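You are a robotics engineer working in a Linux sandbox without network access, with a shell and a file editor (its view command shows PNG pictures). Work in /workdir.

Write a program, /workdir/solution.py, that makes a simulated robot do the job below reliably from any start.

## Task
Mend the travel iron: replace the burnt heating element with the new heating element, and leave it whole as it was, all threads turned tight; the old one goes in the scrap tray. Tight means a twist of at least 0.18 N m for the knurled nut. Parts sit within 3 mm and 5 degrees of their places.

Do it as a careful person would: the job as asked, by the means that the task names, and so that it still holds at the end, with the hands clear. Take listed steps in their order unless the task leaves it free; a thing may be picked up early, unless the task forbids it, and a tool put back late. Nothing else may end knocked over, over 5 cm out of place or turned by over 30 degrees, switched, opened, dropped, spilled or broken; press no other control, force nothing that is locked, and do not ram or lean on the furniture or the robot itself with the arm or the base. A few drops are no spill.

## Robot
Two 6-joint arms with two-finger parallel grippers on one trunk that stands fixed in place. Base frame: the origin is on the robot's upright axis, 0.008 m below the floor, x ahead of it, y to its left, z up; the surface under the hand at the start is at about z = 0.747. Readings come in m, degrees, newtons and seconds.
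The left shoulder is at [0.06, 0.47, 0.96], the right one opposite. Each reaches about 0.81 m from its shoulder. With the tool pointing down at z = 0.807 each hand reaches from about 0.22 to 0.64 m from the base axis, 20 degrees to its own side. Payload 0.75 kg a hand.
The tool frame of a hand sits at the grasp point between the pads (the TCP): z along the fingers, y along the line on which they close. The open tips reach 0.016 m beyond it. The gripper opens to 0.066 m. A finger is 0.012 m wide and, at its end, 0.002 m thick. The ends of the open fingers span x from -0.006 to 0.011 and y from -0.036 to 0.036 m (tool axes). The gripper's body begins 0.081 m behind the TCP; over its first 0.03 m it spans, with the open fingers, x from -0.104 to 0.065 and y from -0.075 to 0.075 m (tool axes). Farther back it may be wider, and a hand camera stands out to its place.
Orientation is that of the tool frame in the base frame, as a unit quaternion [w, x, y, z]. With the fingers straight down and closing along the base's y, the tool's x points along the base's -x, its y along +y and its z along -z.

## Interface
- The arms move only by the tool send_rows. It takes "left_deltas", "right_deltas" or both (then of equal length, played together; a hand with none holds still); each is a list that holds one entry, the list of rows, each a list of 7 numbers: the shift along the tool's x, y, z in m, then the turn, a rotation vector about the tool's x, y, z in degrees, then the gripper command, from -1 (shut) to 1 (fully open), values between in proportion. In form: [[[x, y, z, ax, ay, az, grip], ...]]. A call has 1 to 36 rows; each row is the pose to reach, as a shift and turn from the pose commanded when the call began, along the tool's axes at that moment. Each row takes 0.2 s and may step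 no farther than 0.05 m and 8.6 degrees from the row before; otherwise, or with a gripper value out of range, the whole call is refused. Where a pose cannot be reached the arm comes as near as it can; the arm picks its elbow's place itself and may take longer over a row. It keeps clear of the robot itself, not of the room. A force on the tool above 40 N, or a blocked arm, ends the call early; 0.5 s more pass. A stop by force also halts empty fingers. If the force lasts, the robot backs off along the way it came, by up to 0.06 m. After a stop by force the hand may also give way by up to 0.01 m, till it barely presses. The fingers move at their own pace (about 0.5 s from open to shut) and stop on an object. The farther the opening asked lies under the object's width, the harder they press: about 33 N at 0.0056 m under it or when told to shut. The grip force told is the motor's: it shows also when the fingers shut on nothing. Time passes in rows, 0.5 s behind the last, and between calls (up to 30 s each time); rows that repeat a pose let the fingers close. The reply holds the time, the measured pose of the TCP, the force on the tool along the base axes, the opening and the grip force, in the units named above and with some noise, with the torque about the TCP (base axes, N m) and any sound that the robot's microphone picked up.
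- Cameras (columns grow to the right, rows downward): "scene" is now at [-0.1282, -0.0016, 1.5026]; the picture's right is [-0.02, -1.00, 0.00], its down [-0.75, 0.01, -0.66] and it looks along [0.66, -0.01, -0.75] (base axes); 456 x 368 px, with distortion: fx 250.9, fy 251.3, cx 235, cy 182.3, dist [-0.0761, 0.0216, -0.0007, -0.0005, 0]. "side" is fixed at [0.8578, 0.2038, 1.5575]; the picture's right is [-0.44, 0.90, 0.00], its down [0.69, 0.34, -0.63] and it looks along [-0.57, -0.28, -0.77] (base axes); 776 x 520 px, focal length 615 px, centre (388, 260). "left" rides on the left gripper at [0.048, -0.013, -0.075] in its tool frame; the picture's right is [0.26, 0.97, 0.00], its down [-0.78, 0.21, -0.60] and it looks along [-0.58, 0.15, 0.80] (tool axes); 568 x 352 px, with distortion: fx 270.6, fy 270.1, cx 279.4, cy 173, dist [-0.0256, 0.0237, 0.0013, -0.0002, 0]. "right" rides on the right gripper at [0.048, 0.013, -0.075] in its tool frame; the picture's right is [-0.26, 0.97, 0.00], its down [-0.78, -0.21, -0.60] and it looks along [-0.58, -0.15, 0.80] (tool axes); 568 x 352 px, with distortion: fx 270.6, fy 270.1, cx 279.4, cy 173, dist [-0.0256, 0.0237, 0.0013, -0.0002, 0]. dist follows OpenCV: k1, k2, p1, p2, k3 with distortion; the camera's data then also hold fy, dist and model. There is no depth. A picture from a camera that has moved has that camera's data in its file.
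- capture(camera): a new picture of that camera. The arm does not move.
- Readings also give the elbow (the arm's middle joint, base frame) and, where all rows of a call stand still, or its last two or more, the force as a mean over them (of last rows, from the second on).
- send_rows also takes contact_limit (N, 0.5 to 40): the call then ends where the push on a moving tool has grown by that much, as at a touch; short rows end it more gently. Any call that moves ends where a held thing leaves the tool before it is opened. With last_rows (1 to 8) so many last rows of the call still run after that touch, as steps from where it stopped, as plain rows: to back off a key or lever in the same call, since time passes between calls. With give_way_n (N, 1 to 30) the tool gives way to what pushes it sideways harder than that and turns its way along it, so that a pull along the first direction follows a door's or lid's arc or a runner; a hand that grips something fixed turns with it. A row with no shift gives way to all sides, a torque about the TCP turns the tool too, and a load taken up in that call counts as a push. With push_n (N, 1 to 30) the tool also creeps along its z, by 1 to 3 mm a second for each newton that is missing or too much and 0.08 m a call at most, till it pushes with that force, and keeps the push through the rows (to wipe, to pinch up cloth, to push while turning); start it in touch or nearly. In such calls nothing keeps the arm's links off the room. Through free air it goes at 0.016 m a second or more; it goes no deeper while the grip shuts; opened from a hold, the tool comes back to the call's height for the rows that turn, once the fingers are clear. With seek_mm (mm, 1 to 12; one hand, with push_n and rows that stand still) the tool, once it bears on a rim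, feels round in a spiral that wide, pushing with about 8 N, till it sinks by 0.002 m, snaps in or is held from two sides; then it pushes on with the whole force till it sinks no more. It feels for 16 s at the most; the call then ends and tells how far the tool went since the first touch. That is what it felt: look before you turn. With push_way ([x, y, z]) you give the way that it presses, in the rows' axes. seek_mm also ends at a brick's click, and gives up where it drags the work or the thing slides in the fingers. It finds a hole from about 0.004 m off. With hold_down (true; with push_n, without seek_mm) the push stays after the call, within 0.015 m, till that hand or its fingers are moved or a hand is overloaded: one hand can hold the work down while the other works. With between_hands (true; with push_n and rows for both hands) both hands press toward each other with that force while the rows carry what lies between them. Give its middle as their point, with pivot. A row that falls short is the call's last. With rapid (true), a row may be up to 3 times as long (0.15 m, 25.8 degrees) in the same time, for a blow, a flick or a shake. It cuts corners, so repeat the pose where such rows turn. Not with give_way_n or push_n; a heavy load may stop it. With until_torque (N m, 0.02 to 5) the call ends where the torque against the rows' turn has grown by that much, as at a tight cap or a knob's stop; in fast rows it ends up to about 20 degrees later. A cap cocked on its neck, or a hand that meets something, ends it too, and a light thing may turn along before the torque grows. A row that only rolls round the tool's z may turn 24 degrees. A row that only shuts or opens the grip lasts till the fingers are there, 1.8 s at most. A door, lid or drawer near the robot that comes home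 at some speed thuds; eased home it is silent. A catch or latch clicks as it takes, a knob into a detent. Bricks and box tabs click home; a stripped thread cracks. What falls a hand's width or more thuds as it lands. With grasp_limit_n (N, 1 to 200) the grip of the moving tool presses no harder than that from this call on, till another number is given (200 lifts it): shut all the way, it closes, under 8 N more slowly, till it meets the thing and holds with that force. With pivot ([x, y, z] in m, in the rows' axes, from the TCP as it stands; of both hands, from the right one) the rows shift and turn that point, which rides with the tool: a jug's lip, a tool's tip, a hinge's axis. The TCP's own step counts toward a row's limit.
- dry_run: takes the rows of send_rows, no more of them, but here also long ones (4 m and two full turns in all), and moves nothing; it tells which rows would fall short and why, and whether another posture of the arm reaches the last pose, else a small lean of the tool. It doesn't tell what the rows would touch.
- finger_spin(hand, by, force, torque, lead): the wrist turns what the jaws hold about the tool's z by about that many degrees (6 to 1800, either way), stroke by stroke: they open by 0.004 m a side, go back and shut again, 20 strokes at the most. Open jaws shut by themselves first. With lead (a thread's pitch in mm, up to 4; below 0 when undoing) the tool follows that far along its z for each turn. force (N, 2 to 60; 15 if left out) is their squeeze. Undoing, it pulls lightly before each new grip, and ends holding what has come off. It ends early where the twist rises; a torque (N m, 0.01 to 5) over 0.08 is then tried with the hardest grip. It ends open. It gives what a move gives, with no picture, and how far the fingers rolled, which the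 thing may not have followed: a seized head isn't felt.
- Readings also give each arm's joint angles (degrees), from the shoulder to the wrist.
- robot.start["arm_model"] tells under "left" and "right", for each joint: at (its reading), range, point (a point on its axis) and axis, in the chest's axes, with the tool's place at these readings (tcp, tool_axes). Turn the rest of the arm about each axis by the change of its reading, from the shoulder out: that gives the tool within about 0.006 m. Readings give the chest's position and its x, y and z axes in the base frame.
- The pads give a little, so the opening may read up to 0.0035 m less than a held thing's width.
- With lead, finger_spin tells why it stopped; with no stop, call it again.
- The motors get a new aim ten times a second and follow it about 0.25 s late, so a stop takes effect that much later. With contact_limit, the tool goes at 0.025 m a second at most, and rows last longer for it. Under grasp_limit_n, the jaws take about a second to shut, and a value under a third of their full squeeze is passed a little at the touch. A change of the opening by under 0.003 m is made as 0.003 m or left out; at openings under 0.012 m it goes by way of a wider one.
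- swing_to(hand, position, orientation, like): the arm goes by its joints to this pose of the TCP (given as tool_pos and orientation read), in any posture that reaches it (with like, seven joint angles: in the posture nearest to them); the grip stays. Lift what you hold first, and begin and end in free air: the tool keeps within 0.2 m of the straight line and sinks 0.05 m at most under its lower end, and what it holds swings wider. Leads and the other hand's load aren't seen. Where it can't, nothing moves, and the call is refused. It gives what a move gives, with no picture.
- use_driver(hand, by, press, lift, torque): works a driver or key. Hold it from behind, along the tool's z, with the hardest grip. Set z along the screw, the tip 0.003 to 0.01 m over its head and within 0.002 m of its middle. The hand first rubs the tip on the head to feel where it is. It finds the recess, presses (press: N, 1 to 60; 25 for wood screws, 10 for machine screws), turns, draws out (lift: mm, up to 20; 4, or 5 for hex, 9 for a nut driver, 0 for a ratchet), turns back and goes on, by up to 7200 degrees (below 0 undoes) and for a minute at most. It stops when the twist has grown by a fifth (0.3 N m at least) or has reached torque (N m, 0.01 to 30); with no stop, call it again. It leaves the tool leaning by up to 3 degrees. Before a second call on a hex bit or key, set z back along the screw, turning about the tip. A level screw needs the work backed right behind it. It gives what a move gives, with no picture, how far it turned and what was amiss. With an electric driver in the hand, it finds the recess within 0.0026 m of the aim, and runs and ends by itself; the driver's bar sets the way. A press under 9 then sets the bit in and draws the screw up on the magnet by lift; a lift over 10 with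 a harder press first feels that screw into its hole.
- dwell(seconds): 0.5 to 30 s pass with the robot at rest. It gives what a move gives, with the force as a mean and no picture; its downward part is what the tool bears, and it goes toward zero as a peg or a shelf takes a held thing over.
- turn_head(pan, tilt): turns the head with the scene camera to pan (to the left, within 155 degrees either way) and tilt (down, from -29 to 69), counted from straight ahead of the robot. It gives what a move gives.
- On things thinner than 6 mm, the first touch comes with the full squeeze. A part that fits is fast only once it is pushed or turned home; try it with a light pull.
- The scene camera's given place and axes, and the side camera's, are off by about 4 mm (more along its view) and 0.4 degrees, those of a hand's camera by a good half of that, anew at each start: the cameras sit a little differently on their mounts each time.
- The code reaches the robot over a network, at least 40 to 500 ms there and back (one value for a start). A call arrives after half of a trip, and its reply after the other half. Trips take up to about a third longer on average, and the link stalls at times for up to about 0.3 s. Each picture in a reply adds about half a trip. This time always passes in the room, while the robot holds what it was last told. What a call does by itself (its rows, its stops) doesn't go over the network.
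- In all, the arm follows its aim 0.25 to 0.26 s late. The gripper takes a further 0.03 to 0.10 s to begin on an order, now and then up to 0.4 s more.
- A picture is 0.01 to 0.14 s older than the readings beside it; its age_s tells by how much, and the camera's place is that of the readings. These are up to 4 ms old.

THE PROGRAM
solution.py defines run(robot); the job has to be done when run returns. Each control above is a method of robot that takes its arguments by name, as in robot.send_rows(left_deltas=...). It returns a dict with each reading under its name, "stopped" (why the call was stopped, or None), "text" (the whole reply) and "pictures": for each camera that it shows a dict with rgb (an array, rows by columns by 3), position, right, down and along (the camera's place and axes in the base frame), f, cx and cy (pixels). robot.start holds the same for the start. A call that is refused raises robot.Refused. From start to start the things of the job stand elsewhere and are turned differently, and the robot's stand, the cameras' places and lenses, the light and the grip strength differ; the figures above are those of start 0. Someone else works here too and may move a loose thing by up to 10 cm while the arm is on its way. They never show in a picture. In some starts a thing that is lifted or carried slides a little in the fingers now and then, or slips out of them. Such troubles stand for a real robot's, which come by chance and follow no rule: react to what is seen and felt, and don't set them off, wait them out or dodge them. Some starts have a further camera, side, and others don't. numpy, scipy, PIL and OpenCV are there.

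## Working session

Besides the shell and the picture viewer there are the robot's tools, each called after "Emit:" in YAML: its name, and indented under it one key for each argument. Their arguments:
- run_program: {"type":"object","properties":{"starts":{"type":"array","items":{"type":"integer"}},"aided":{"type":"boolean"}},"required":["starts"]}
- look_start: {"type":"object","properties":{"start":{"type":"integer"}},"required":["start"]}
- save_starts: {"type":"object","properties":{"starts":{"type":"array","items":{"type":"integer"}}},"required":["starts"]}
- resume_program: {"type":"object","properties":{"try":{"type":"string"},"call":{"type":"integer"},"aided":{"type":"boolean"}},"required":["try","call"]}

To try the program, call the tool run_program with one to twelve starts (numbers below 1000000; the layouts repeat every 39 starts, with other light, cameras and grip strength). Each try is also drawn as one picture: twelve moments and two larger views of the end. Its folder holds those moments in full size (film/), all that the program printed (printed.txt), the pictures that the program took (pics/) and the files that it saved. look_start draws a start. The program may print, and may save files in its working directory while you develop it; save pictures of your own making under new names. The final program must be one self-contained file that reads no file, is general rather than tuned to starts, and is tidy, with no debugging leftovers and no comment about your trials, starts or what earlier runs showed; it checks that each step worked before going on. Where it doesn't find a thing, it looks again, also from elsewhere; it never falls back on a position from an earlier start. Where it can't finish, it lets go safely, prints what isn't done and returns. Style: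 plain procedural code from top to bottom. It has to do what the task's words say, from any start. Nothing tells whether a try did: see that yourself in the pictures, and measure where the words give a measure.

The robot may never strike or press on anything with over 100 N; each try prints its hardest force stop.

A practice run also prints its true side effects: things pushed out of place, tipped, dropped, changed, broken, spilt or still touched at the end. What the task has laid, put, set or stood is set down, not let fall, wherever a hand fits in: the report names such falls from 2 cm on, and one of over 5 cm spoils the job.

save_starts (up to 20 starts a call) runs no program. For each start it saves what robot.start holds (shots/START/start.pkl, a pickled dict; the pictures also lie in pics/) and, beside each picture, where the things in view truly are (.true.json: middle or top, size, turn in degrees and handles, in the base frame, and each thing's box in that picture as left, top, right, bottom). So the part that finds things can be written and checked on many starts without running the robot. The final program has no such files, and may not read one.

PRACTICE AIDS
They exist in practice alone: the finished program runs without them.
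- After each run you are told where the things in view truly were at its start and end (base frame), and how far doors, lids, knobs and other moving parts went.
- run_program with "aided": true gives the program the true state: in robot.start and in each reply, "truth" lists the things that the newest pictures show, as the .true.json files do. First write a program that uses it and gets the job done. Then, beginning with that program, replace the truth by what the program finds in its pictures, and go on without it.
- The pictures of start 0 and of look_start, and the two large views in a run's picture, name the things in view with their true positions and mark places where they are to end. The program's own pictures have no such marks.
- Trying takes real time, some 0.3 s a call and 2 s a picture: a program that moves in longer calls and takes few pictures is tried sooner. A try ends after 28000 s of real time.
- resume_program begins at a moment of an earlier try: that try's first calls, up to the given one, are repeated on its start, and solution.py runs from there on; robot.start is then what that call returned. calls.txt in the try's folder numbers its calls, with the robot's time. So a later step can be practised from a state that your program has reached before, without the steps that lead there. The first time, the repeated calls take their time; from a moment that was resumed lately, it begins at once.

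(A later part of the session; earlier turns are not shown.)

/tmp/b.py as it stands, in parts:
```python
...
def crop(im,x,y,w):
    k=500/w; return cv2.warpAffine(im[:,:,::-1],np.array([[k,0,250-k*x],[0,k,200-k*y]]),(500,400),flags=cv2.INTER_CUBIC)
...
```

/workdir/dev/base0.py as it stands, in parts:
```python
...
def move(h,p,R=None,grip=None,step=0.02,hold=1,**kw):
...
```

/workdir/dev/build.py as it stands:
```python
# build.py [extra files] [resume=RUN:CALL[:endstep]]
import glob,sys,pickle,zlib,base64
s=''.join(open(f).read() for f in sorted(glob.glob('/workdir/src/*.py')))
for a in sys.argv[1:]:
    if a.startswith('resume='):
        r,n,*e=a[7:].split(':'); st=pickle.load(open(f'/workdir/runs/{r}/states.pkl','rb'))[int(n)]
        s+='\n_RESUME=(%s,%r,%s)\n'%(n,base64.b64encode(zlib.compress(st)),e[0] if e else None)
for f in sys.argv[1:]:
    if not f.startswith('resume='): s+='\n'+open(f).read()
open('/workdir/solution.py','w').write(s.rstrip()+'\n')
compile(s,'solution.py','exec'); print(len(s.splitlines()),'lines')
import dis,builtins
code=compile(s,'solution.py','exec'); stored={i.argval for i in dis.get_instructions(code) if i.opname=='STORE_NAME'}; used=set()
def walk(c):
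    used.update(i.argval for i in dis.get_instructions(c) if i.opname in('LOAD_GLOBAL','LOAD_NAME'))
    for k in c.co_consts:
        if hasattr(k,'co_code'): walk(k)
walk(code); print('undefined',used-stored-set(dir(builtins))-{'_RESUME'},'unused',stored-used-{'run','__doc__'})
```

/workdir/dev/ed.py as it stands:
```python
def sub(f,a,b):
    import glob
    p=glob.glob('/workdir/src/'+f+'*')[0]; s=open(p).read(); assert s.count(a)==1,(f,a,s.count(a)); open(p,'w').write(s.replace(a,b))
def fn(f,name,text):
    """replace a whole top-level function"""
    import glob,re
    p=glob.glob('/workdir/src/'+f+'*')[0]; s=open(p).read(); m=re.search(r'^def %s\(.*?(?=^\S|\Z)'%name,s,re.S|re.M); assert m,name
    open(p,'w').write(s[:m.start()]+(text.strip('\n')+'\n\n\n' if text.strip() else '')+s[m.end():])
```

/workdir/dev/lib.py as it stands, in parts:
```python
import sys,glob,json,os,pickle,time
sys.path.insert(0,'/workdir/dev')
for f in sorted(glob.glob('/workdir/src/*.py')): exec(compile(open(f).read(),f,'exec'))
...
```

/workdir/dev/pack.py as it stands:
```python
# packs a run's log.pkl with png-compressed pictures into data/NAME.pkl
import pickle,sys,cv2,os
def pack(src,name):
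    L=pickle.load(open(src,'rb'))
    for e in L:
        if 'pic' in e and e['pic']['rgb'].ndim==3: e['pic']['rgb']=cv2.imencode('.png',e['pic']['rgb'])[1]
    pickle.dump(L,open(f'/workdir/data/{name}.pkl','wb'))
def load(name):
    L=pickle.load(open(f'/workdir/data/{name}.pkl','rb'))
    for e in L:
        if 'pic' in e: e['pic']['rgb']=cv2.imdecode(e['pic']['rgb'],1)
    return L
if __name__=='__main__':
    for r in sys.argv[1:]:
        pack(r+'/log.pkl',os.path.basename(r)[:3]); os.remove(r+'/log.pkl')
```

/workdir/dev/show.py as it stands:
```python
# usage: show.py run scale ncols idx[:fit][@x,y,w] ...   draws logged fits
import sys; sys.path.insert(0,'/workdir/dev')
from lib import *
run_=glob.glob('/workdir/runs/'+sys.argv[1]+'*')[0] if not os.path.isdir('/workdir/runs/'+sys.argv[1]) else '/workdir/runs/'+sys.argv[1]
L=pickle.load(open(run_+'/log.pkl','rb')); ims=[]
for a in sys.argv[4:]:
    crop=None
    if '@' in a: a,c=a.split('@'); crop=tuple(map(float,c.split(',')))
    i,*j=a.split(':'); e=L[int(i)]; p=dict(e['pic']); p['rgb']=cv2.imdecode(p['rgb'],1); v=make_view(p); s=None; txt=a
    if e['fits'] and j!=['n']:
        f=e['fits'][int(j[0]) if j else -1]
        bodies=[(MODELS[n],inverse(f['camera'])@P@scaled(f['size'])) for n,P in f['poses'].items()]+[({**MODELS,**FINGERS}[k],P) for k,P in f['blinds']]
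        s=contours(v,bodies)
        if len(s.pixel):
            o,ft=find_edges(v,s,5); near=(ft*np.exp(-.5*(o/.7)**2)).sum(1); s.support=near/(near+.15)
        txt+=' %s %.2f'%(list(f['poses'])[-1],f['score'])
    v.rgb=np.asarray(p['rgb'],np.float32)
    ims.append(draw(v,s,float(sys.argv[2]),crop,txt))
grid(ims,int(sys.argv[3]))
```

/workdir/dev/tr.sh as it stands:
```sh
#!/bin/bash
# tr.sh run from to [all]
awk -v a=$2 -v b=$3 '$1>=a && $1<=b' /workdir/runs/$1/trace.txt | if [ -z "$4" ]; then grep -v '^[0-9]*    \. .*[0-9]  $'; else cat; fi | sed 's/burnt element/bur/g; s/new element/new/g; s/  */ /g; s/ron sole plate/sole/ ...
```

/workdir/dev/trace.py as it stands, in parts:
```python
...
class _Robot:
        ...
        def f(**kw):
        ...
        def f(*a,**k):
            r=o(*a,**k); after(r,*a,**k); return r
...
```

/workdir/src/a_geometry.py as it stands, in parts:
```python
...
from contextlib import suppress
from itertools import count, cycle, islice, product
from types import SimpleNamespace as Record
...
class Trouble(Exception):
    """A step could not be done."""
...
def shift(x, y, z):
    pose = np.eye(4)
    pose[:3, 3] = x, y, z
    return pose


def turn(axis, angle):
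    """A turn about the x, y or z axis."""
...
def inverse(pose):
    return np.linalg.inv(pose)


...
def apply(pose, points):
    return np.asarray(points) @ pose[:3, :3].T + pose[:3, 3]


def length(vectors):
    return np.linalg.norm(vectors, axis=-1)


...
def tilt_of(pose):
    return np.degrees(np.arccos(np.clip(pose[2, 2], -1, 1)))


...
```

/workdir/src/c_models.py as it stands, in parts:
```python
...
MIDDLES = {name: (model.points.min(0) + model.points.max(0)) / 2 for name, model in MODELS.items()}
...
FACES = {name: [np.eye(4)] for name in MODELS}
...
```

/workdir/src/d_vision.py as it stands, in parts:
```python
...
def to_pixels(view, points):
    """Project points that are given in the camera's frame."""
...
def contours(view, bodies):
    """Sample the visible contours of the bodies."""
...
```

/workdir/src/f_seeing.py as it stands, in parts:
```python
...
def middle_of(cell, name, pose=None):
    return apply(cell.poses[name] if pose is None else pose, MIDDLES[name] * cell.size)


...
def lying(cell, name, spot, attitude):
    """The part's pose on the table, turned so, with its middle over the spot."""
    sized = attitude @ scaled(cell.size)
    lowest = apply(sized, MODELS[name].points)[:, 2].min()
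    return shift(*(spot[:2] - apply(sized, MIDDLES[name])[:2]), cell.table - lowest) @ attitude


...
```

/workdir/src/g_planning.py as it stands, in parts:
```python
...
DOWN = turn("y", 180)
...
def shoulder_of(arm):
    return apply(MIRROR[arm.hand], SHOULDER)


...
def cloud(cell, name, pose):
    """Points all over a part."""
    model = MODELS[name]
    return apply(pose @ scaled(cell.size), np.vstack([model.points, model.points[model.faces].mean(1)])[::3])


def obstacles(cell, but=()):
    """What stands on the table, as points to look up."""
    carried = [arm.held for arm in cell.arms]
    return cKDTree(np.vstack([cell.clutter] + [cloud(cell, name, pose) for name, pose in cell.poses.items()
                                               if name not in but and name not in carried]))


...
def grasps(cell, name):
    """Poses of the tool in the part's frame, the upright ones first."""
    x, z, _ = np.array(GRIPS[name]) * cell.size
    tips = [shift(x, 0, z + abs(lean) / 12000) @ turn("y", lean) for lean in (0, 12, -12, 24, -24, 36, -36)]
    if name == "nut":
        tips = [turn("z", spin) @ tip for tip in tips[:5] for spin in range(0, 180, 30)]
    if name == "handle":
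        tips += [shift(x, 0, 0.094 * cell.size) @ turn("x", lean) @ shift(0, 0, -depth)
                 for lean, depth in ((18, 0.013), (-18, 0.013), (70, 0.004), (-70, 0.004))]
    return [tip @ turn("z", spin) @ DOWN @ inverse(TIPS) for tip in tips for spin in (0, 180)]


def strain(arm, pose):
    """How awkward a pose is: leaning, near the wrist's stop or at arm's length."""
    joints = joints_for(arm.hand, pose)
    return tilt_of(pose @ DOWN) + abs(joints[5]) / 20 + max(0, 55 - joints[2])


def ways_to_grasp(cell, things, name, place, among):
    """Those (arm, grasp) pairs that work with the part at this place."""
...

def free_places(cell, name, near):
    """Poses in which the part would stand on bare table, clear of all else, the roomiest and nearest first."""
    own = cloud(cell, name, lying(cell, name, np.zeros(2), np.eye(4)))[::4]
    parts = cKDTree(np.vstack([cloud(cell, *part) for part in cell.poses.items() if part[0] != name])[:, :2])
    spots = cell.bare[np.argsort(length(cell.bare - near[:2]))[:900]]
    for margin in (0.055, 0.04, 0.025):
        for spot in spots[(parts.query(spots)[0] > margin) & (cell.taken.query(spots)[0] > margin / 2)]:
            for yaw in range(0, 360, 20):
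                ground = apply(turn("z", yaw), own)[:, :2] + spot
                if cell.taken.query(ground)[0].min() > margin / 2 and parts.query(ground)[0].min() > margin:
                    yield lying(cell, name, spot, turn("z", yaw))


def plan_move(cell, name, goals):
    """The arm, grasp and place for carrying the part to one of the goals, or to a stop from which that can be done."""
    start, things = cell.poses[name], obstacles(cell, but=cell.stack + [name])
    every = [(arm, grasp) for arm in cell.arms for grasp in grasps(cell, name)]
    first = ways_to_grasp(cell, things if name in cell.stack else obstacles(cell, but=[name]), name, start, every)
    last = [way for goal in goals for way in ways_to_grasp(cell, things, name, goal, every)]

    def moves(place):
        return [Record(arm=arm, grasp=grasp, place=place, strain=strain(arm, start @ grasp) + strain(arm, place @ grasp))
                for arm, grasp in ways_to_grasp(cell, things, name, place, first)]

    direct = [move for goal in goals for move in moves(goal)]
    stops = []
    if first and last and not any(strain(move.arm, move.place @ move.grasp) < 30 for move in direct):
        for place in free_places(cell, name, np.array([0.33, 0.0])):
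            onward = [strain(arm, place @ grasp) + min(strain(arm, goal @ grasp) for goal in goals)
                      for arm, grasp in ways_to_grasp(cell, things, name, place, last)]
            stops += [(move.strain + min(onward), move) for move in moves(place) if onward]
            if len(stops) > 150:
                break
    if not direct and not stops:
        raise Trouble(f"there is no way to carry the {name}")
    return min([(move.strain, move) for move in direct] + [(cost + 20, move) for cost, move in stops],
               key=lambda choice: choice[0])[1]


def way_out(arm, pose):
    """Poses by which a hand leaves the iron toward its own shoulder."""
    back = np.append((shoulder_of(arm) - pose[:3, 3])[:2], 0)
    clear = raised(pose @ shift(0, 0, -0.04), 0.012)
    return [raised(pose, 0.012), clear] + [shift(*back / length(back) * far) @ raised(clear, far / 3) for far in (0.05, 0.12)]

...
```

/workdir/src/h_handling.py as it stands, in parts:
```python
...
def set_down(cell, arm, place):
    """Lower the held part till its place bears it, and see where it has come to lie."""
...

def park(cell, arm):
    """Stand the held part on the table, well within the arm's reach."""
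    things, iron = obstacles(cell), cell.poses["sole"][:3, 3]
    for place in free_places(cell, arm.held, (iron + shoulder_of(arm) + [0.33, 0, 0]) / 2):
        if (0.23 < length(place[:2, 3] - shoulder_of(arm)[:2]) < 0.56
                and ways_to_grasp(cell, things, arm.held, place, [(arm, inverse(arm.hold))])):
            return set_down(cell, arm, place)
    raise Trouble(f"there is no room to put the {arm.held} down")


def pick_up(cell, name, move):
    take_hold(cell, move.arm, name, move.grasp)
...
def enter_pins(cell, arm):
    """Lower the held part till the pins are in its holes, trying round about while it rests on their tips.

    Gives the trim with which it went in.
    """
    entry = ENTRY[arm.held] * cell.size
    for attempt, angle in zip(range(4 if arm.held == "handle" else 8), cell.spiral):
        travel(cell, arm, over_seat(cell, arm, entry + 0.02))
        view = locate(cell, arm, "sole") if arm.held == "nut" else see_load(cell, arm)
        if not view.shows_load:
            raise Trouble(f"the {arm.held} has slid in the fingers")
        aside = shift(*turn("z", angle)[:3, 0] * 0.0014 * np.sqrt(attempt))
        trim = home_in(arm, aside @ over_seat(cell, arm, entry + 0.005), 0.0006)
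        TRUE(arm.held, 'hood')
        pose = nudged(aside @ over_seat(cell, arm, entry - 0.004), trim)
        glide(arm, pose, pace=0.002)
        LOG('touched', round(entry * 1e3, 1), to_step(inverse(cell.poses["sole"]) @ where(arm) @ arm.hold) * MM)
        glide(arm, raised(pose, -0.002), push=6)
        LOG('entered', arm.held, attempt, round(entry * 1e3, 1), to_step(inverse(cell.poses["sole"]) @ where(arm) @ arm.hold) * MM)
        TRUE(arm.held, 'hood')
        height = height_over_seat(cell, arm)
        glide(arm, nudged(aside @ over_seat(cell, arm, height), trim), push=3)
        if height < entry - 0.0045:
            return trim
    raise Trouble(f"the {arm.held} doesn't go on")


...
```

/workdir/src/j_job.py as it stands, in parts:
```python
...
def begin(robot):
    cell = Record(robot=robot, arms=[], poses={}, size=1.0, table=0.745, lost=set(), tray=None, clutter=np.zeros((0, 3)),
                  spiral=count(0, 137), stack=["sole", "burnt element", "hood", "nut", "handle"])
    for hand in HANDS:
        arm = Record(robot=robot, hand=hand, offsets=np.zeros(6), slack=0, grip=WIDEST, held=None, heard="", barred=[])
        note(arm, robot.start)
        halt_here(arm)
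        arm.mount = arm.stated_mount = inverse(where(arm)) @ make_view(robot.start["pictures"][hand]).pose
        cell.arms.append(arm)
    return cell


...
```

```bash
cd /workdir; cat > /tmp/e.py <<'E'
import sys; sys.path.insert(0,'/workdir/dev')
from ed import *
sub('j','''spiral=count(0, 137), ''','''probes=0, ''')
sub('a','import count, cycle, islice, product','import cycle, islice, product')
sub('h','''    for attempt, angle in zip(range(4 if arm.held == "handle" else 8), cell.spiral):
''','''    for attempt in range(4 if arm.held == "handle" else 8):
''')
sub('h','''        aside = shift(*turn("z", angle)[:3, 0] * 0.0014 * np.sqrt(attempt))
''','''        cell.probes += 1
        aside = shift(*turn("z", 137 * cell.probes)[:3, 0] * 0.0014 * np.sqrt(attempt))
''')
sub('g','''                 for lean, depth in ((18, 0.013), (-18, 0.013), (70, 0.004), (-70, 0.004))]''',
'''                 for lean, depth in ((18, 0.013), (45, 0.008), (70, 0.004), (110, 0.004), (145, 0.008))
                 for side in (1, -1)]''')
sub('g','''@ turn("x", lean) @ shift(0, 0, -depth)''','''@ turn("x", side * lean) @ shift(0, 0, -depth)''')
fn('g','free_places','''
def free_places(cell, name, near, face):
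    """Poses in which the part would lie on bare table, clear of all else, the roomiest and nearest first."""
    own = cloud(cell, name, lying(cell, name, np.zeros(2), face))[::4]
    parts = cKDTree(np.vstack([cloud(cell, *part) for part in cell.poses.items() if part[0] != name])[:, :2])
    spots = cell.bare[np.argsort(length(cell.bare - near[:2]))[:900]]
    for margin in (0.055, 0.04, 0.025):
        for spot in spots[(parts.query(spots)[0] > margin) & (cell.taken.query(spots)[0] > margin / 2)]:
            for yaw in range(0, 360, 20):
                ground = apply(turn("z", yaw), own)[:, :2] + spot
                if cell.taken.query(ground)[0].min() > margin / 2 and parts.query(ground)[0].min() > margin:
                    yield lying(cell, name, spot, turn("z", yaw) @ face)
''')
fn('g','plan_move','''
def plan_move(cell, name, goals):
    """The arm, grasp and place for carrying the part to one of the goals, or else to a stop on the way.

    A part that lies askew is first set down squarely.
    """
    start, things = cell.poses[name], obstacles(cell, but=cell.stack + [name])
    every = [(arm, grasp) for arm in cell.arms for grasp in grasps(cell, name)]
    square = [(arm, grasp) for arm, grasp in every if tilt_of(grasp @ DOWN) < (1 if name == "nut" else 40)]
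    first = ways_to_grasp(cell, things if name in cell.stack else obstacles(cell, but=[name]), name, start, every)
    last = [way for goal in goals for way in ways_to_grasp(cell, things, name, goal, square)]

    def moves(place, onward):
        return [Record(arm=arm, grasp=grasp, place=place, cost=strain(arm, start @ grasp) + strain(arm, place @ grasp) + onward)
                for arm, grasp in ways_to_grasp(cell, things, name, place, first)]

    found = [move for goal in goals for move in moves(goal, 0)
             if tilt_of(start) < 4 and any(move.grasp is grasp for _, grasp in last)]
    for face in FACES[name]:
        if any(strain(move.arm, move.place @ move.grasp) < 30 for move in found):
            break
        for place in islice(free_places(cell, name, np.array([0.33, 0.0]), face), 0, 6000, 5):
            onward = [strain(arm, place @ grasp) + min(strain(arm, goal @ grasp) for goal in goals)
                      for arm, grasp in ways_to_grasp(cell, things, name, place, last)]
            found += moves(place, 20 + min(onward, default=300))
            if len(found) > 400:
                break
    if not found:
        raise Trouble(f"there is no way to carry the {name}")
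    return min(found, key=lambda move: move.cost)
''')
fn('h','park','''
def park(cell, arm):
    """Stand the held part on the table, well within the arm's reach."""
    things, iron = obstacles(cell), cell.poses["sole"][:3, 3]
    for face in FACES[arm.held]:
        for place in free_places(cell, arm.held, (iron + shoulder_of(arm) + [0.33, 0, 0]) / 2, face):
            if (0.23 < length(place[:2, 3] - shoulder_of(arm)[:2]) < 0.56
                    and ways_to_grasp(cell, things, arm.held, place, [(arm, inverse(arm.hold))])):
                return set_down(cell, arm, place)
    raise Trouble(f"there is no room to put the {arm.held} down")
''')
E
python3 /tmp/e.py; cat > dev/t_plan.py <<'E'
import sys; sys.path.insert(0,'/workdir/dev')
from lib import *
import lib; lib.LOG=lib.LOGP=lambda *a:None
def show(cell,name):
    for k in range(4):
        t=time.time(); goal=cell.poses['sole']
        try: m=plan_move(cell,name,[goal])
        except Trouble as e: print('   ',e,'%.1fs'%(time.time()-t)); return
        print('   ',m.arm.hand,'lean %.0f'%tilt_of(m.grasp@DOWN),'tool tilt %.0f -> %.0f'%(tilt_of(cell.poses[name]@m.grasp@DOWN),tilt_of(m.place@m.grasp@DOWN)),middle_of(cell,name),'->',middle_of(cell,name,m.place),'tilt %.0f'%tilt_of(m.place),'cost %.0f'%m.cost,'GOAL' if m.place is goal else '','%.1fs'%(time.time()-t))
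        if m.place is goal: return
        cell.poses[name]=m.place
if __name__=='__main__':
  for r,name in (('028_start6','nut'),('028_start1','handle')):
    S=pickle.load(open(f'runs/{r}/states.pkl','rb')); i,cell=pickle.loads(S[max(S)]); print(r,name); show(cell,name)
  for r in ('028_start1','028_start6','028_start9','028_start10'):
    S=pickle.load(open(f'runs/{r}/states.pkl','rb'))
    for n in S:
        i,cell=pickle.loads(S[n])
        if i==7: print(r); show(cell,'new element'); break
E
python3 dev/t_plan.py
```

```text
028_start6 nut
    left lean 12 tool tilt 15 -> 12 [0.335 0.21  0.783] -> [0.3   0.    0.742] tilt 0 cost 55  0.3s
    left lean 0 tool tilt 0 -> 0 [0.3   0.    0.742] -> [0.37  0.169 0.786] tilt 0 cost 1 GOAL 0.0s
028_start1 handle
    left lean 110 tool tilt 16 -> 19 [0.376 0.034 0.757] -> [0.315 0.015 0.746] tilt 91 cost 356  4.2s
    left lean 70 tool tilt 21 -> 70 [0.315 0.015 0.746] -> [0.3   0.015 0.767] tilt 0 cost 120  2.5s
    left lean 0 tool tilt 0 -> 0 [0.3   0.015 0.767] -> [0.455 0.068 0.812] tilt 0 cost 4 GOAL 0.0s
028_start1
    right lean 0 tool tilt 2 -> 0 [ 0.402 -0.231  0.75 ] -> [0.285 0.    0.74 ] tilt 0 cost 31  0.3s
    left lean 0 tool tilt 0 -> 0 [0.285 0.    0.74 ] -> [0.454 0.066 0.752] tilt 0 cost 4 GOAL 0.0s
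028_start6
    right lean 0 tool tilt 10 -> 0 [ 0.362 -0.241  0.755] -> [ 0.315 -0.015  0.742] tilt 0 cost 40  1.4s
    left lean 0 tool tilt 0 -> 0 [ 0.315 -0.015  0.742] -> [0.37  0.159 0.754] tilt 0 cost 6 GOAL 0.0s
028_start9
    right lean 12 tool tilt 14 -> 12 [ 0.431 -0.202  0.762] -> [0.391 0.05  0.76 ] tilt 0 cost 52 GOAL 4.4s
028_start10
    left lean 24 tool tilt 24 -> 24 [ 0.336 -0.114  0.757] -> [0.383 0.167 0.756] tilt 0 cost 55 GOAL 0.0s
```

```bash
cd /workdir; python3 dev/build.py dev/trace.py; cat > dev/sum.sh <<'E'
#!/bin/bash
for r in /workdir/runs/$1*; do echo "== $(basename $r) $(tail -1 $r/trace.txt | cut -c1-60)"; grep -h "TROUBLE\|REFUSED" $r/trace.txt | cut -c1-130 | head -${2:-6}; grep -h " entered " $r/trace.txt | sed 's/ element//' | awk '{printf "%s%s ", $3,$4}'; echo; done
E
chmod +x dev/sum.sh
```

```text
1600 lines
undefined set() unused set()
```

Emit:
run_program:
  starts: [1,2,3,4,5,7,8,11]
  aided: true

```text
start 1: the program ran to its end; ended at 1289 s after 688 calls; force stops 0; side effects: none; picture: runs/029_start1/film.png
truly, at the start (base frame, m): travel iron sole plate middle [0.457, 0.053, 0.761], turned -68.0 degrees; new heating element middle [0.402, -0.23, 0.752], turned -47.0 degrees; travel iron hood middle [0.457, 0.053, 0.762], turned -68.0 degrees; knurled nut middle [0.451, 0.069, 0.783], turned -68.0 degrees; travel iron handle middle [0.452, 0.065, 0.811], turned -68.0 degrees; scrap top [0.443, 0.299, 0.737], turned -127.0 degrees; scrap tray middle [0.443, 0.299, 0.737], turned -127.0 degrees; spares tray middle [0.319, -0.277, 0.738], turned -103.0 degrees
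truly, at the end (base frame, m): 
While fitting the new element: the fingers missed the new element
While fitting the new element: stopped in row 6 (right hand): the held thing left the tool; the commanded pose is now the measured one
While starting the nut on its thread: the fingers missed the nut
While starting the nut on its thread: the nut is not where it was
While starting the nut on its thread: stopped in row 7 (left hand): the held thing left the tool; the commanded pose is now the measured one
While starting the nut on its thread: stopped in row 3 (left hand): the held thing left the tool; the commanded pose is now the measured one
While starting the nut on its thread: the nut doesn't get within reach
While starting the nut on its thread: the nut doesn't get within reach
While starting the nut on its thread: the nut doesn't get within reach
Not done: starting the nut on its thread; turning the nut tight; pressing the handle home

start 2: the program ran to its end; ended at 1204 s after 517 calls; force stops 0; side effects: none; picture: runs/029_start2/film.png
truly, at the start (base frame, m): travel iron sole plate middle [0.467, 0.034, 0.77], turned -61.0 degrees; new heating element middle [0.419, -0.206, 0.762], turned 27.0 degrees; travel iron hood middle [0.467, 0.034, 0.77], turned -61.0 degrees; knurled nut middle [0.458, 0.049, 0.79], turned 24.0 degrees; travel iron handle middle [0.461, 0.045, 0.815], turned -61.0 degrees; scrap top [0.463, 0.337, 0.748], turned -73.0 degrees; spares tray middle [0.347, -0.208, 0.749], turned -62.0 degrees; scrap tray middle [0.463, 0.337, 0.748], turned -73.0 degrees
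truly, at the end (base frame, m): travel iron sole plate middle [0.461, 0.042, 0.77], turned -63.0 degrees; new heating element middle [0.459, 0.045, 0.76], turned -63.0 degrees; travel iron hood middle [0.46, 0.042, 0.77], turned -62.0 degrees; knurled nut middle [0.453, 0.057, 0.789], turned 117.0 degrees; travel iron handle middle [0.455, 0.053, 0.815], turned -63.0 degrees; burnt heating element middle [0.459, 0.334, 0.754], turned -73.0 degrees; scrap top [0.463, 0.337, 0.748], turned -73.0 degrees; small orange t-shirt middle [0.577, 0.653, 0.777], its own corners (two of the hem, then the upper outer ends) [[0.494, 0.639, 0.748], [0.563, 0.656, 0.747], [0.621, 0.548, 0.747], [0.52, 0.727, 0.747]], the middle of its top edge [0.653, 0.626, 0.751], 20% lying open; scrap tray middle [0.463, 0.337, 0.748], turned -73.0 degrees
The nut is tight: 0.39 N m at the wrist.
The iron is mended.

start 3: the program ran to its end; ended at 1111 s after 583 calls; force stops 0; side effects: none; picture: runs/029_start3/film.png
truly, at the start (base frame, m): travel iron sole plate middle [0.526, 0.109, 0.775], turned -40.0 degrees; new heating element middle [0.473, -0.186, 0.765], turned 107.0 degrees; travel iron hood middle [0.526, 0.109, 0.776], turned -40.0 degrees; knurled nut middle [0.513, 0.119, 0.796], turned -111.0 degrees; travel iron handle middle [0.517, 0.116, 0.819], turned -40.0 degrees; scrap top [0.325, 0.256, 0.755], turned -77.0 degrees; scrap tray middle [0.325, 0.256, 0.755], turned -77.0 degrees; spares tray middle [0.431, -0.191, 0.756], turned -82.0 degrees; small orange t-shirt middle [0.518, 0.671, 0.784], its own corners (two of the hem, then the upper outer ends) [[0.437, 0.648, 0.755], [0.503, 0.672, 0.754], [0.573, 0.571, 0.754], [0.454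, 0.738, 0.754]], the middle of its top edge [0.597, 0.652, 0.758], 20% lying open
truly, at the end (base frame, m): travel iron sole plate middle [0.524, 0.121, 0.775], turned -41.0 degrees; new heating element middle [0.52, 0.123, 0.766], turned -41.0 degrees; travel iron hood middle [0.523, 0.12, 0.776], turned -41.0 degrees; knurled nut middle [0.511, 0.131, 0.794], turned -134.0 degrees; travel iron handle middle [0.515, 0.128, 0.819], turned -41.0 degrees; burnt heating element middle [0.326, 0.253, 0.761], turned -78.0 degrees; scrap top [0.325, 0.256, 0.755], turned -77.0 degrees; small orange t-shirt middle [0.518, 0.671, 0.784], its own corners (two of the hem, then the upper outer ends) [[0.437, 0.648, 0.755], [0.503, 0.672, 0.754], [0.573, 0.571, 0.754], [0.454, 0.738, 0.754]], the middle of its top edge [0.597, 0.652, 0.758], 20% lying open; ironing tub middle [0.603, 0.667, 0.789], turned -84.0 degrees; scrap tray middle [0.325, 0.256, 0.755], turned -77.0 degrees
While starting the nut on its thread: the left arm can't get to [0.5 0.1 0.8]
The nut is tight: 0.41 N m at the wrist.
The iron is mended.

start 4: the program ran to its end; ended at 1037 s after 499 calls; force stops 0; side effects: none; picture: runs/029_start4/film.png
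truly, at the start (base frame, m): travel iron sole plate middle [0.501, -0.196, 0.774], turned -16.0 degrees; new heating element middle [0.41, -0.344, 0.764], turned 5.0 degrees; travel iron hood middle [0.501, -0.196, 0.775], turned -16.0 degrees; knurled nut middle [0.485, -0.192, 0.795], turned 109.0 degrees; travel iron handle middle [0.489, -0.193, 0.82], turned -16.0 degrees; scrap top [0.495, 0.039, 0.752], turned -68.0 degrees; scrap tray middle [0.495, 0.039, 0.753], turned -68.0 degrees; spares tray middle [0.335, -0.435, 0.753], turned -93.0 degrees
truly, at the end (base frame, m): travel iron sole plate middle [0.494, -0.199, 0.774], turned -16.0 degrees; new heating element middle [0.49, -0.198, 0.765], turned -16.0 degrees; travel iron hood middle [0.494, -0.199, 0.775], turned -16.0 degrees; knurled nut middle [0.478, -0.194, 0.794], turned 110.0 degrees; travel iron handle middle [0.482, -0.196, 0.82], turned -16.0 degrees; burnt heating element middle [0.498, 0.026, 0.759], turned 109.0 degrees; scrap top [0.494, 0.038, 0.752], turned -68.0 degrees; spares tray middle [0.335, -0.435, 0.753], turned -93.0 degrees
The nut is tight: 0.38 N m at the wrist.
The iron is mended.

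start 5: the program ran to its end; ended at 1247 s after 586 calls; force stops 0; side effects: none; picture: runs/029_start5/film.png
truly, at the start (base frame, m): travel iron sole plate middle [0.346, 0.022, 0.767], turned -139.0 degrees; new heating element middle [0.396, -0.266, 0.757], turned -51.0 degrees; travel iron hood middle [0.346, 0.022, 0.768], turned -139.0 degrees; knurled nut middle [0.359, 0.033, 0.788], turned -13.0 degrees; travel iron handle middle [0.355, 0.03, 0.812], turned -139.0 degrees; scrap top [0.502, 0.298, 0.746], turned -137.0 degrees; spares tray middle [0.336, -0.29, 0.746], turned -77.0 degrees; scrap tray middle [0.502, 0.298, 0.746], turned -137.0 degrees
truly, at the end (base frame, m): travel iron sole plate middle [0.322, 0.016, 0.767], turned -136.0 degrees; new heating element middle [0.326, 0.019, 0.758], turned -136.0 degrees; travel iron hood middle [0.323, 0.016, 0.768], turned -136.0 degrees; knurled nut middle [0.334, 0.028, 0.787], turned -81.0 degrees; travel iron handle middle [0.331, 0.025, 0.812], turned -136.0 degrees; burnt heating element middle [0.501, 0.303, 0.752], turned 43.0 degrees; scrap top [0.502, 0.298, 0.746], turned -137.0 degrees; spares tray middle [0.336, -0.29, 0.746], turned -77.0 degrees
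While undoing the nut: the fingers missed the nut
The nut is tight: 0.34 N m at the wrist.
The iron is mended.

start 7: the program ran to its end; ended at 1113 s after 535 calls; force stops 0; side effects: none; picture: runs/029_start7/film.png
truly, at the start (base frame, m): travel iron sole plate middle [0.33, 0.107, 0.761], turned -113.0 degrees; new heating element middle [0.329, -0.096, 0.755], turned 56.0 degrees; travel iron hood middle [0.33, 0.107, 0.761], turned -113.0 degrees; knurled nut middle [0.337, 0.122, 0.78], turned 157.0 degrees; travel iron handle middle [0.335, 0.118, 0.804], turned -113.0 degrees; scrap top [0.305, 0.431, 0.74], turned -106.0 degrees; spares tray middle [0.355, -0.118, 0.741], turned -85.0 degrees; scrap tray middle [0.305, 0.431, 0.74], turned -106.0 degrees
truly, at the end (base frame, m): travel iron sole plate middle [0.321, 0.116, 0.761], turned -118.0 degrees; new heating element middle [0.322, 0.12, 0.752], turned -118.0 degrees; travel iron hood middle [0.32, 0.116, 0.761], turned -118.0 degrees; knurled nut middle [0.328, 0.13, 0.78], turned -118.0 degrees; travel iron handle middle [0.326, 0.127, 0.804], turned -118.0 degrees; burnt heating element middle [0.309, 0.43, 0.746], turned 74.0 degrees; scrap top [0.304, 0.431, 0.74], turned -106.0 degrees; scrap tray middle [0.304, 0.431, 0.74], turned -106.0 degrees; small orange t-shirt middle [0.428, 0.761, 0.769], its own corners (two of the hem, then the upper outer ends) [[0.348, 0.733, 0.74], [0.412, 0.762, 0.74], [0.488, 0.665, 0.739], [0.359, 0.825, 0.739]], the middle of its top edge [0.507, 0.746, 0.743], 19% lying open; ironing tub middle [0.512, 0.762, 0.775], turned -81.0 degrees; small orange t-shirt middle [0.599, 0.774, 0.769], its own corners (two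 of the hem, then the upper outer ends) [[0.572, 0.761, 0.74], [0.599, 0.756, 0.739], [0.676, 0.7, 0.739], [0.571, 0.871, 0.74]], the middle of its top edge [0.637, 0.809, 0.74], 20% lying open
While fitting the new element: the fingers missed the new element
While fitting the new element: the fingers met something on their way to the new element
While fitting the new element: the left arm can't get to [ 0.3 -0.1  0.8]
While fitting the new element: the fingers met something on their way to the new element
The nut is tight: 0.39 N m at the wrist.
The iron is mended.

start 8: the program ran to its end; ended at 1085 s after 558 calls; force stops 0; side effects: none; picture: runs/029_start8/film.png
truly, at the start (base frame, m): travel iron sole plate middle [0.342, 0.205, 0.762], turned -29.0 degrees; new heating element middle [0.402, 0.007, 0.755], turned 174.0 degrees; travel iron hood middle [0.342, 0.205, 0.763], turned -29.0 degrees; knurled nut middle [0.328, 0.213, 0.783], turned -169.0 degrees; travel iron handle middle [0.332, 0.211, 0.806], turned -29.0 degrees; scrap top [0.298, 0.421, 0.74], turned -74.0 degrees; spares tray middle [0.357, -0.061, 0.742], turned -77.0 degrees; scrap tray middle [0.298, 0.421, 0.741], turned -74.0 degrees; small orange t-shirt middle [0.34, 0.815, 0.77], its own corners (two of the hem, then the upper outer ends) [[0.263, 0.782, 0.741], [0.325, 0.815, 0.74], [0.408, 0.724, 0.74], [0.268, 0.874, 0.74]], the middle of its top edge [0.421, 0.806, 0.744], 20% lying open; ironing tub middle [0.425, 0.822, 0.774], turned -77.0 degrees
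truly, at the end (base frame, m): travel iron sole plate middle [0.34, 0.214, 0.762], turned -29.0 degrees; new heating element middle [0.337, 0.216, 0.753], turned -29.0 degrees; travel iron hood middle [0.34, 0.214, 0.763], turned -29.0 degrees; knurled nut middle [0.326, 0.222, 0.781], turned -19.0 degrees; travel iron handle middle [0.33, 0.22, 0.806], turned -29.0 degrees; burnt heating element middle [0.3, 0.429, 0.747], turned -71.0 degrees; scrap top [0.298, 0.421, 0.74], turned -74.0 degrees; scrap tray middle [0.298, 0.421, 0.741], turned -74.0 degrees; small orange t-shirt middle [0.34, 0.815, 0.77], its own corners (two of the hem, then the upper outer ends) [[0.263, 0.782, 0.741], [0.325, 0.815, 0.74], [0.408, 0.724, 0.74], [0.268, 0.874, 0.74]], the middle of its top edge [0.421, 0.806, 0.744], 20% lying open; ironing tub middle [0.425, 0.822, 0.774], turned -77.0 degrees; small orange t-shirt middle [0.511, 0.841, 0.77], its own corners (two of the hem, then the upper outer ends) [[0.484, 0.825, 0.74], [0.512, 0.823, 0.74], [0.593, 0.773, 0.74], [0.475, 0.935, 0.74]], the middle of its top edge [0.546, 0.879, 0.741], 21% lying open
The nut is tight: 0.40 N m at the wrist.
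While pressing the handle home: the handle doesn't go on
The iron is mended.

start 11: the program ran to its end; ended at 1536 s after 894 calls; force stops 1, the hardest at 40 N; side effects: none; picture: runs/029_start11/film.png
truly, at the start (base frame, m): travel iron sole plate middle [0.329, 0.021, 0.758], turned -71.0 degrees; new heating element middle [0.441, -0.238, 0.747], turned 50.0 degrees; travel iron hood middle [0.329, 0.021, 0.758], turned -71.0 degrees; knurled nut middle [0.324, 0.037, 0.777], turned 80.0 degrees; travel iron handle middle [0.325, 0.033, 0.802], turned -71.0 degrees; scrap top [0.416, 0.298, 0.737], turned -117.0 degrees; scrap tray middle [0.416, 0.298, 0.737], turned -117.0 degrees; spares tray middle [0.365, -0.298, 0.737], turned -89.0 degrees
truly, at the end (base frame, m): travel iron sole plate middle [0.325, 0.028, 0.758], turned -71.0 degrees; new heating element middle [0.324, 0.033, 0.748], turned -71.0 degrees; travel iron hood middle [0.325, 0.027, 0.758], turned -71.0 degrees; knurled nut middle [0.431, 0.064, 0.737], turned 143.0 degrees; travel iron handle middle [0.281, 0.258, 0.761], turned 79.0 degrees; burnt heating element middle [0.413, 0.299, 0.743], turned 63.0 degrees; scrap top [0.416, 0.298, 0.737], turned -117.0 degrees; spares tray middle [0.365, -0.298, 0.737], turned -89.0 degrees; small orange t-shirt middle [0.617, 0.563, 0.765], its own corners (two of the hem, then the upper outer ends) [[0.534, 0.555, 0.737], [0.603, 0.567, 0.736], [0.653, 0.455, 0.735], [0.567, 0.641, 0.735]], the middle of its top edge [0.691, 0.53, 0.739], 20% lying open; scrap tray middle [0.416, 0.298, 0.737], turned -117.0 degrees
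While pulling the handle off: stopped in row 3 (right hand): the force on the tool passed its limit at 40 N (the readings are from after the stop); the commanded pose is now the measured one
While starting the nut on its thread: the nut doesn't get within reach
While starting the nut on its thread: the nut doesn't get within reach
While starting the nut on its thread: the nut doesn't get within reach
While starting the nut on its thread: the nut doesn't get within reach
While starting the nut on its thread: the nut doesn't get within reach
While starting the nut on its thread: the nut doesn't get within reach
While starting the nut on its thread: the nut doesn't get within reach
Not done: starting the nut on its thread; turning the nut tight; pressing the handle home
```

```bash
cd /workdir; dev/sum.sh 029 8; cat > /tmp/t.py <<'E'
import sys; sys.path.insert(0,'/workdir/dev')
from t_plan import *
for r,name in (('029_start1','nut'),('029_start11','nut')):
    S=pickle.load(open(f'runs/{r}/states.pkl','rb')); i,cell=pickle.loads(S[max(S)]); print(r,name,tilt_of(cell.poses[name]),middle_of(cell,name)); show(cell,name)
E
python3 /tmp/t.py; a=$(grep "STEP 9" runs/029_start11/trace.txt | head -1 | cut -d' ' -f1); dev/tr.sh 029_start11 $a $((a+42)) | cut -c1-150
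```

```text
== 029_start1 688 END wall 1348 cpu 130 pics 131
278 TROUBLE the fingers missed the new element
291 TROUBLE stopped in row 6 (right hand): the held thing left the tool; the commanded pose is now the measured one
396 TROUBLE the fingers missed the nut
405 TROUBLE the nut is not where it was
427 TROUBLE stopped in row 7 (left hand): the held thing left the tool; the commanded pose is now the measured one
467 TROUBLE stopped in row 3 (left hand): the held thing left the tool; the commanded pose is now the measured one
547 TROUBLE the nut doesn't get within reach
618 TROUBLE the nut doesn't get within reach
new0 hood0 
== 029_start11 894 END wall 1601 cpu 122 pics 174
85 TROUBLE stopped in row 3 (right hand): the force on the tool passed its limit at 40 N (the readings are from after the stop); t
461 TROUBLE the nut doesn't get within reach
534 TROUBLE the nut doesn't get within reach
609 TROUBLE the nut doesn't get within reach
680 TROUBLE the nut doesn't get within reach
750 TROUBLE the nut doesn't get within reach
821 TROUBLE the nut doesn't get within reach
892 TROUBLE the nut doesn't get within reach
new0 new1 hood0 
== 029_start2 517 END wall 1298 cpu 85 pics 79
new0 hood0 nut0 handle0 
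== 029_start3 583 END wall 1228 cpu 85 pics 87
366 TROUBLE the left arm can't get to [0.5 0.1 0.8]
new0 hood0 nut0 handle0 handle1 
== 029_start4 499 END wall 1154 cpu 81 pics 82
new0 hood0 nut0 handle0 
== 029_start5 586 END wall 1318 cpu 99 pics 90
196 TROUBLE the fingers missed the nut
new0 hood0 nut0 handle0 
== 029_start7 535 END wall 1218 cpu 89 pics 83
244 TROUBLE the fingers missed the new element
261 TROUBLE the fingers met something on their way to the new element
267 TROUBLE the left arm can't get to [ 0.3 -0.1  0.8]
278 TROUBLE the fingers met something on their way to the new element
new0 hood0 nut0 handle0 
== 029_start8 558 END wall 1218 cpu 93 pics 92
517 TROUBLE the handle doesn't go on
new0 hood0 nut0 handle0 handle1 handle2 handle3 handle0 
029_start1 nut 5.853972107435817 [0.328 0.002 0.741]
    left lean 0 tool tilt 6 -> 0 [0.328 0.002 0.741] -> [0.33 0.   0.74] tilt 0 cost 27  0.2s
    left lean 0 tool tilt 0 -> 0 [0.33 0.   0.74] -> [0.447 0.078 0.784] tilt 0 cost 1 GOAL 0.0s
029_start11 nut 7.978777213112648 [0.431 0.061 0.741]
    left lean 0 tool tilt 8 -> 0 [0.431 0.061 0.741] -> [0.435 0.06  0.739] tilt 0 cost 31  0.3s
    left lean 0 tool tilt 0 -> 0 [0.435 0.06  0.739] -> [0.321 0.041 0.778] tilt 0 cost 1 GOAL 0.0s
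389 fit 61 sole+new+hood 0.75 [-1.2 0.1 0.1 -0. 0. -0.1] tilt0.1 ERR [ 1. -2.6 0.9] -0 t0
389 fit 61 hood 0.80 [-0. 0. 0.1 -0. 0. 0. ] tilt0.1 ERR [ 1. -1.6 1.4] -0 t0
389 on pins hood 0.09199619246935686
389 true avel iron hood [0.325, 0.027, 0.758] -71.0 0 [0.742, 0.775]
389 recover 
389 STEP 9 put_on nut
389 take_hold left nut 
392 fit 62 nut 0.70 [ -0.4 -1.8 -2.4 7.6 -15.8 1.9] tilt7.5 ERR [ 5.3 -5.6 0.1] 171 t0
392 fit 62 nut 0.64 [-1.4 -1.4 -0.1 -0. -0. -0.4] tilt0.0 ERR [ 4.3 -5.2 1.8] 169 t0
395 home_in miss [-0.5 0.1 0. 0. 0.1 -0. ] trim [-1.5 0.4 -1.2 0.2 0.2 -0.1] q [ 18. 17.4 132.5 -0. 31.8 20.3]
397 lift left nut
399 fit 63 nut 0.62 [ 0.4 -0.6 -0. -0. 0.1 -0.1] tilt0.3 ERR [ 4.2 -3.4 1.4] 168 t1
399 fit 63 nut 0.61 [ 0.4 -0.7 -0.6 0. -5.4 -0.2] tilt5.1 ERR [ 4.3 -3.5 0.8] 168 t1
399 set_down left 
402 fit 64 nut 0.60 [ 0.1 -0. -0.1 0.1 0. -0. ] tilt0.2 ERR [ 1.7 -2.4 1.8] 168 t0
402 fit 64 nut 0.63 [ 0.4 -0.3 -1.3 -5.8 -3.4 0.2] tilt6.7 ERR [ 2. -2.7 0.6] 168 t0
407 fit 65 nut 0.66 [-0.6 0.2 2.3 -5.2 -6.7 0.3] tilt8.6 ERR [ 1.2 -2.7 3.6] 167 t0
407 fit 65 nut 0.53 [-0.1 -0.4 -0.4 -0. -0. 0.2] tilt0.0 ERR [ 1.8 -3.3 1.6] 167 t0
407 fit 65 nut 0.53 [ 0.5 -0.6 -0.4 -0. -0. 0.2] tilt0.0 ERR [ 1.8 -3.3 1.6] 167 t0
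407 take_hold left nut 
410 fit 66 nut 0.66 [-0. 0. -1.8 -0.7 0.6 -0.1] tilt8.6 ERR [ 1.2 -2.7 1.8] 167 t0
410 fit 66 nut 0.60 [ 0.4 -0.4 -1. 0. 0. -0.6] tilt0.0 ERR [ 1.6 -3.1 0.9] 167 t0
410 fit 66 nut 0.60 [ 0.4 -0.4 -1. 0. 0. -0.6] tilt0.0 ERR [ 1.6 -3.1 0.9] 167 t0
415 home_in miss [-0.6 -0.4 -0.7 -0.1 0. -0.1] trim [ 0.1 -0.8 1.1 -0.1 -0.1 -0. ] q [46.8 48.3 71.4 -0.9 53.6 -8.9]
417 lift left nut
419 fit 67 nut 0.46 [-0.5 -0.9 0. 0. 0. 0.1] tilt8.2 ERR [ 0.3 -1.7 2.3] 165 t1
419 fit 67 nut 0.63 [ 2.1 -3.4 -3.4 1.1 0.6 0.1] tilt7.0 ERR [ 2.9 -4.1 -1.2] 165 t1
419 set_down left 
422 fit 68 nut 0.62 [ 0.1 -0. 0. -0. -0. 0. ] tilt0.3 ERR [ 3. -3.8 -1.4] 165 t7
422 fit 68 nut 0.63 [-0. 0.1 0.2 -0.2 -0.2 0. ] tilt0.1 ERR [ 2.9 -3.7 -1.2] 165 t7
427 fit 69 nut 0.65 [-2.6 1.3 4.2 -4.6 -6.3 0.4] tilt7.6 ERR [ 0.9 -2.6 3.8] 165 t0
427 fit 69 nut 0.56 [-2. 0.5 -0.4 0. 0. -0.2] tilt0.0 ERR [ 1.5 -3.4 1.6] 165 t0
427 fit 69 nut 0.56 [ 0.6 -0.8 -0.4 0. 0. -0.1] tilt0.0 ERR [ 1.5 -3.4 1.5] 165 t0
427 take_hold left nut 
430 fit 70 nut 0.66 [-0.2 0.3 -1.1 -1.9 0.5 0.1] tilt8.5 ERR [ 0.7 -2.4 2.7] 165 t0
430 fit 70 nut 0.58 [ 0.5 -0.3 -0.8 0. 0. 0.5] tilt0.0 ERR [ 1.4 -2.9 1.2] 166 t0
430 fit 70 nut 0.58 [ 0.7 -0.6 -0.8 0. 0. 0.5] tilt0.0 ERR [ 1.4 -2.9 1.2] 166 t0
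```

```bash
cd /workdir; cat >> dev/lib.py <<'E'
def centre_px(v,f):
    n=list(f['poses'])[-1]; return to_pixels(v,apply(inverse(f['camera'])@f['poses'][n],MIDDLES[n]*f['size']))
E
python3 - <<'E'
s=open('/workdir/dev/show.py').read()
s=s.replace("        s=contours(v,bodies)\n","        s=contours(v,bodies)\n        if crop and len(crop)==1: crop=(*centre_px(v,f),crop[0])\n")
open('/workdir/dev/show.py','w').write(s)
E
python3 dev/show.py 029_start11 0.6 3 65:0@110 65:1@110 62:0@110 66:0@110 66:1@110 62:1@110; dev/tr.sh 029_start1 262 300 | cut -c1-150
```

```text
263 fit 43 bur 0.59 [ 0.8 -0.9 -1.9 0.5 9.3 0.6] tilt9.2 ERR [ 9.5 -0.4 -2.4] 1 t0
263 fit 43 bur 0.50 [-3.1 -4.9 3.2 -0.1 0.1 -0.8] tilt0.1 ERR [ 5.5 -4.3 -0.4] -1 t0
263 find_tray 
266 recover 
266 STEP 7 put_on new
266 take_hold right new 
272 fit 45 new 0.72 [ 1.2 -1.5 2.9 -0.2 2.6 1.1] tilt0.8 ERR [ 0.9 -2.9 1.9] -0 t0
276 home_in miss [ 0.8 0.3 1. 0.2 -0.2 0.3] trim [-0.4 -0.5 -0. -0.1 0.1 -0.1] q [ 35.1 30.2 103.8 -0. 46.2 -94.6]
278 TROUBLE the fingers missed the new
278 recover 
281 STEP 7 put_on new
281 take_hold right new 
284 fit 46 new 0.71 [-12.3 15.2 -0.6 0.2 -0.2 -3.9] tilt0.5 ERR [ 0.6 -2.7 1.4] -0 t0
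286 home_in miss [-0.6 -0.5 -1. -0.1 0.1 0.3] trim [0. 0. 0. 0. 0. 0.] q [ 37.6 29.8 104.3 0.3 45.5 -88.3]
288 lift right new
290 fit 47 new 0.23 [-0.3 -0.1 0. 0. 0. 1.6] tilt1.2 ERR [ 3. -4.9 2.9] 4 t20
290 fit 47 new 0.61 [ -2.7 3.1 -0.4 -15.7 -12.9 -2.4] tilt20.5 ERR [ 0.6 -1.7 2.5] 0 t20
290 set_down right 
291 . r t606 [ 380.2 -193.2 804.5] q5 -84.7 F [1.5, 0.9, 0.0] Mz -0.04 op0.0 23.2 STOP stopped in row 6 (right hand): the held thing left the tool; th
291 TROUBLE stopped in row 6 (right hand): the held thing left the tool; the commanded pose is now the measured one
291 recover 
294 search new
298 candidate 0.71 0.60 [ 368.8 -186. 751.2]
298 candidate 0.70 0.60 [ 368.9 -186.1 751.2]
298 candidate 0.71 0.60 [ 368.8 -186.1 751.3]
298 candidate 0.41 0.57 [ 376.8 -168.9 720.6]
298 candidate 0.44 0.52 [ 363.1 -175.2 746.1]
298 candidate 0.70 0.59 [ 367.8 -185.8 752.9]
298 candidate 0.55 0.60 [ 358.2 -189.5 769. ]
298 candidate 0.22 0.26 [ 390.4 -123.2 735.3]
298 candidate 0.21 0.30 [ 360.5 -143.7 762.2]
298 candidate 0.46 0.49 [ 363. -180.2 751.2]
298 candidate 0.43 0.55 [ 359.7 -190.7 765.6]
```

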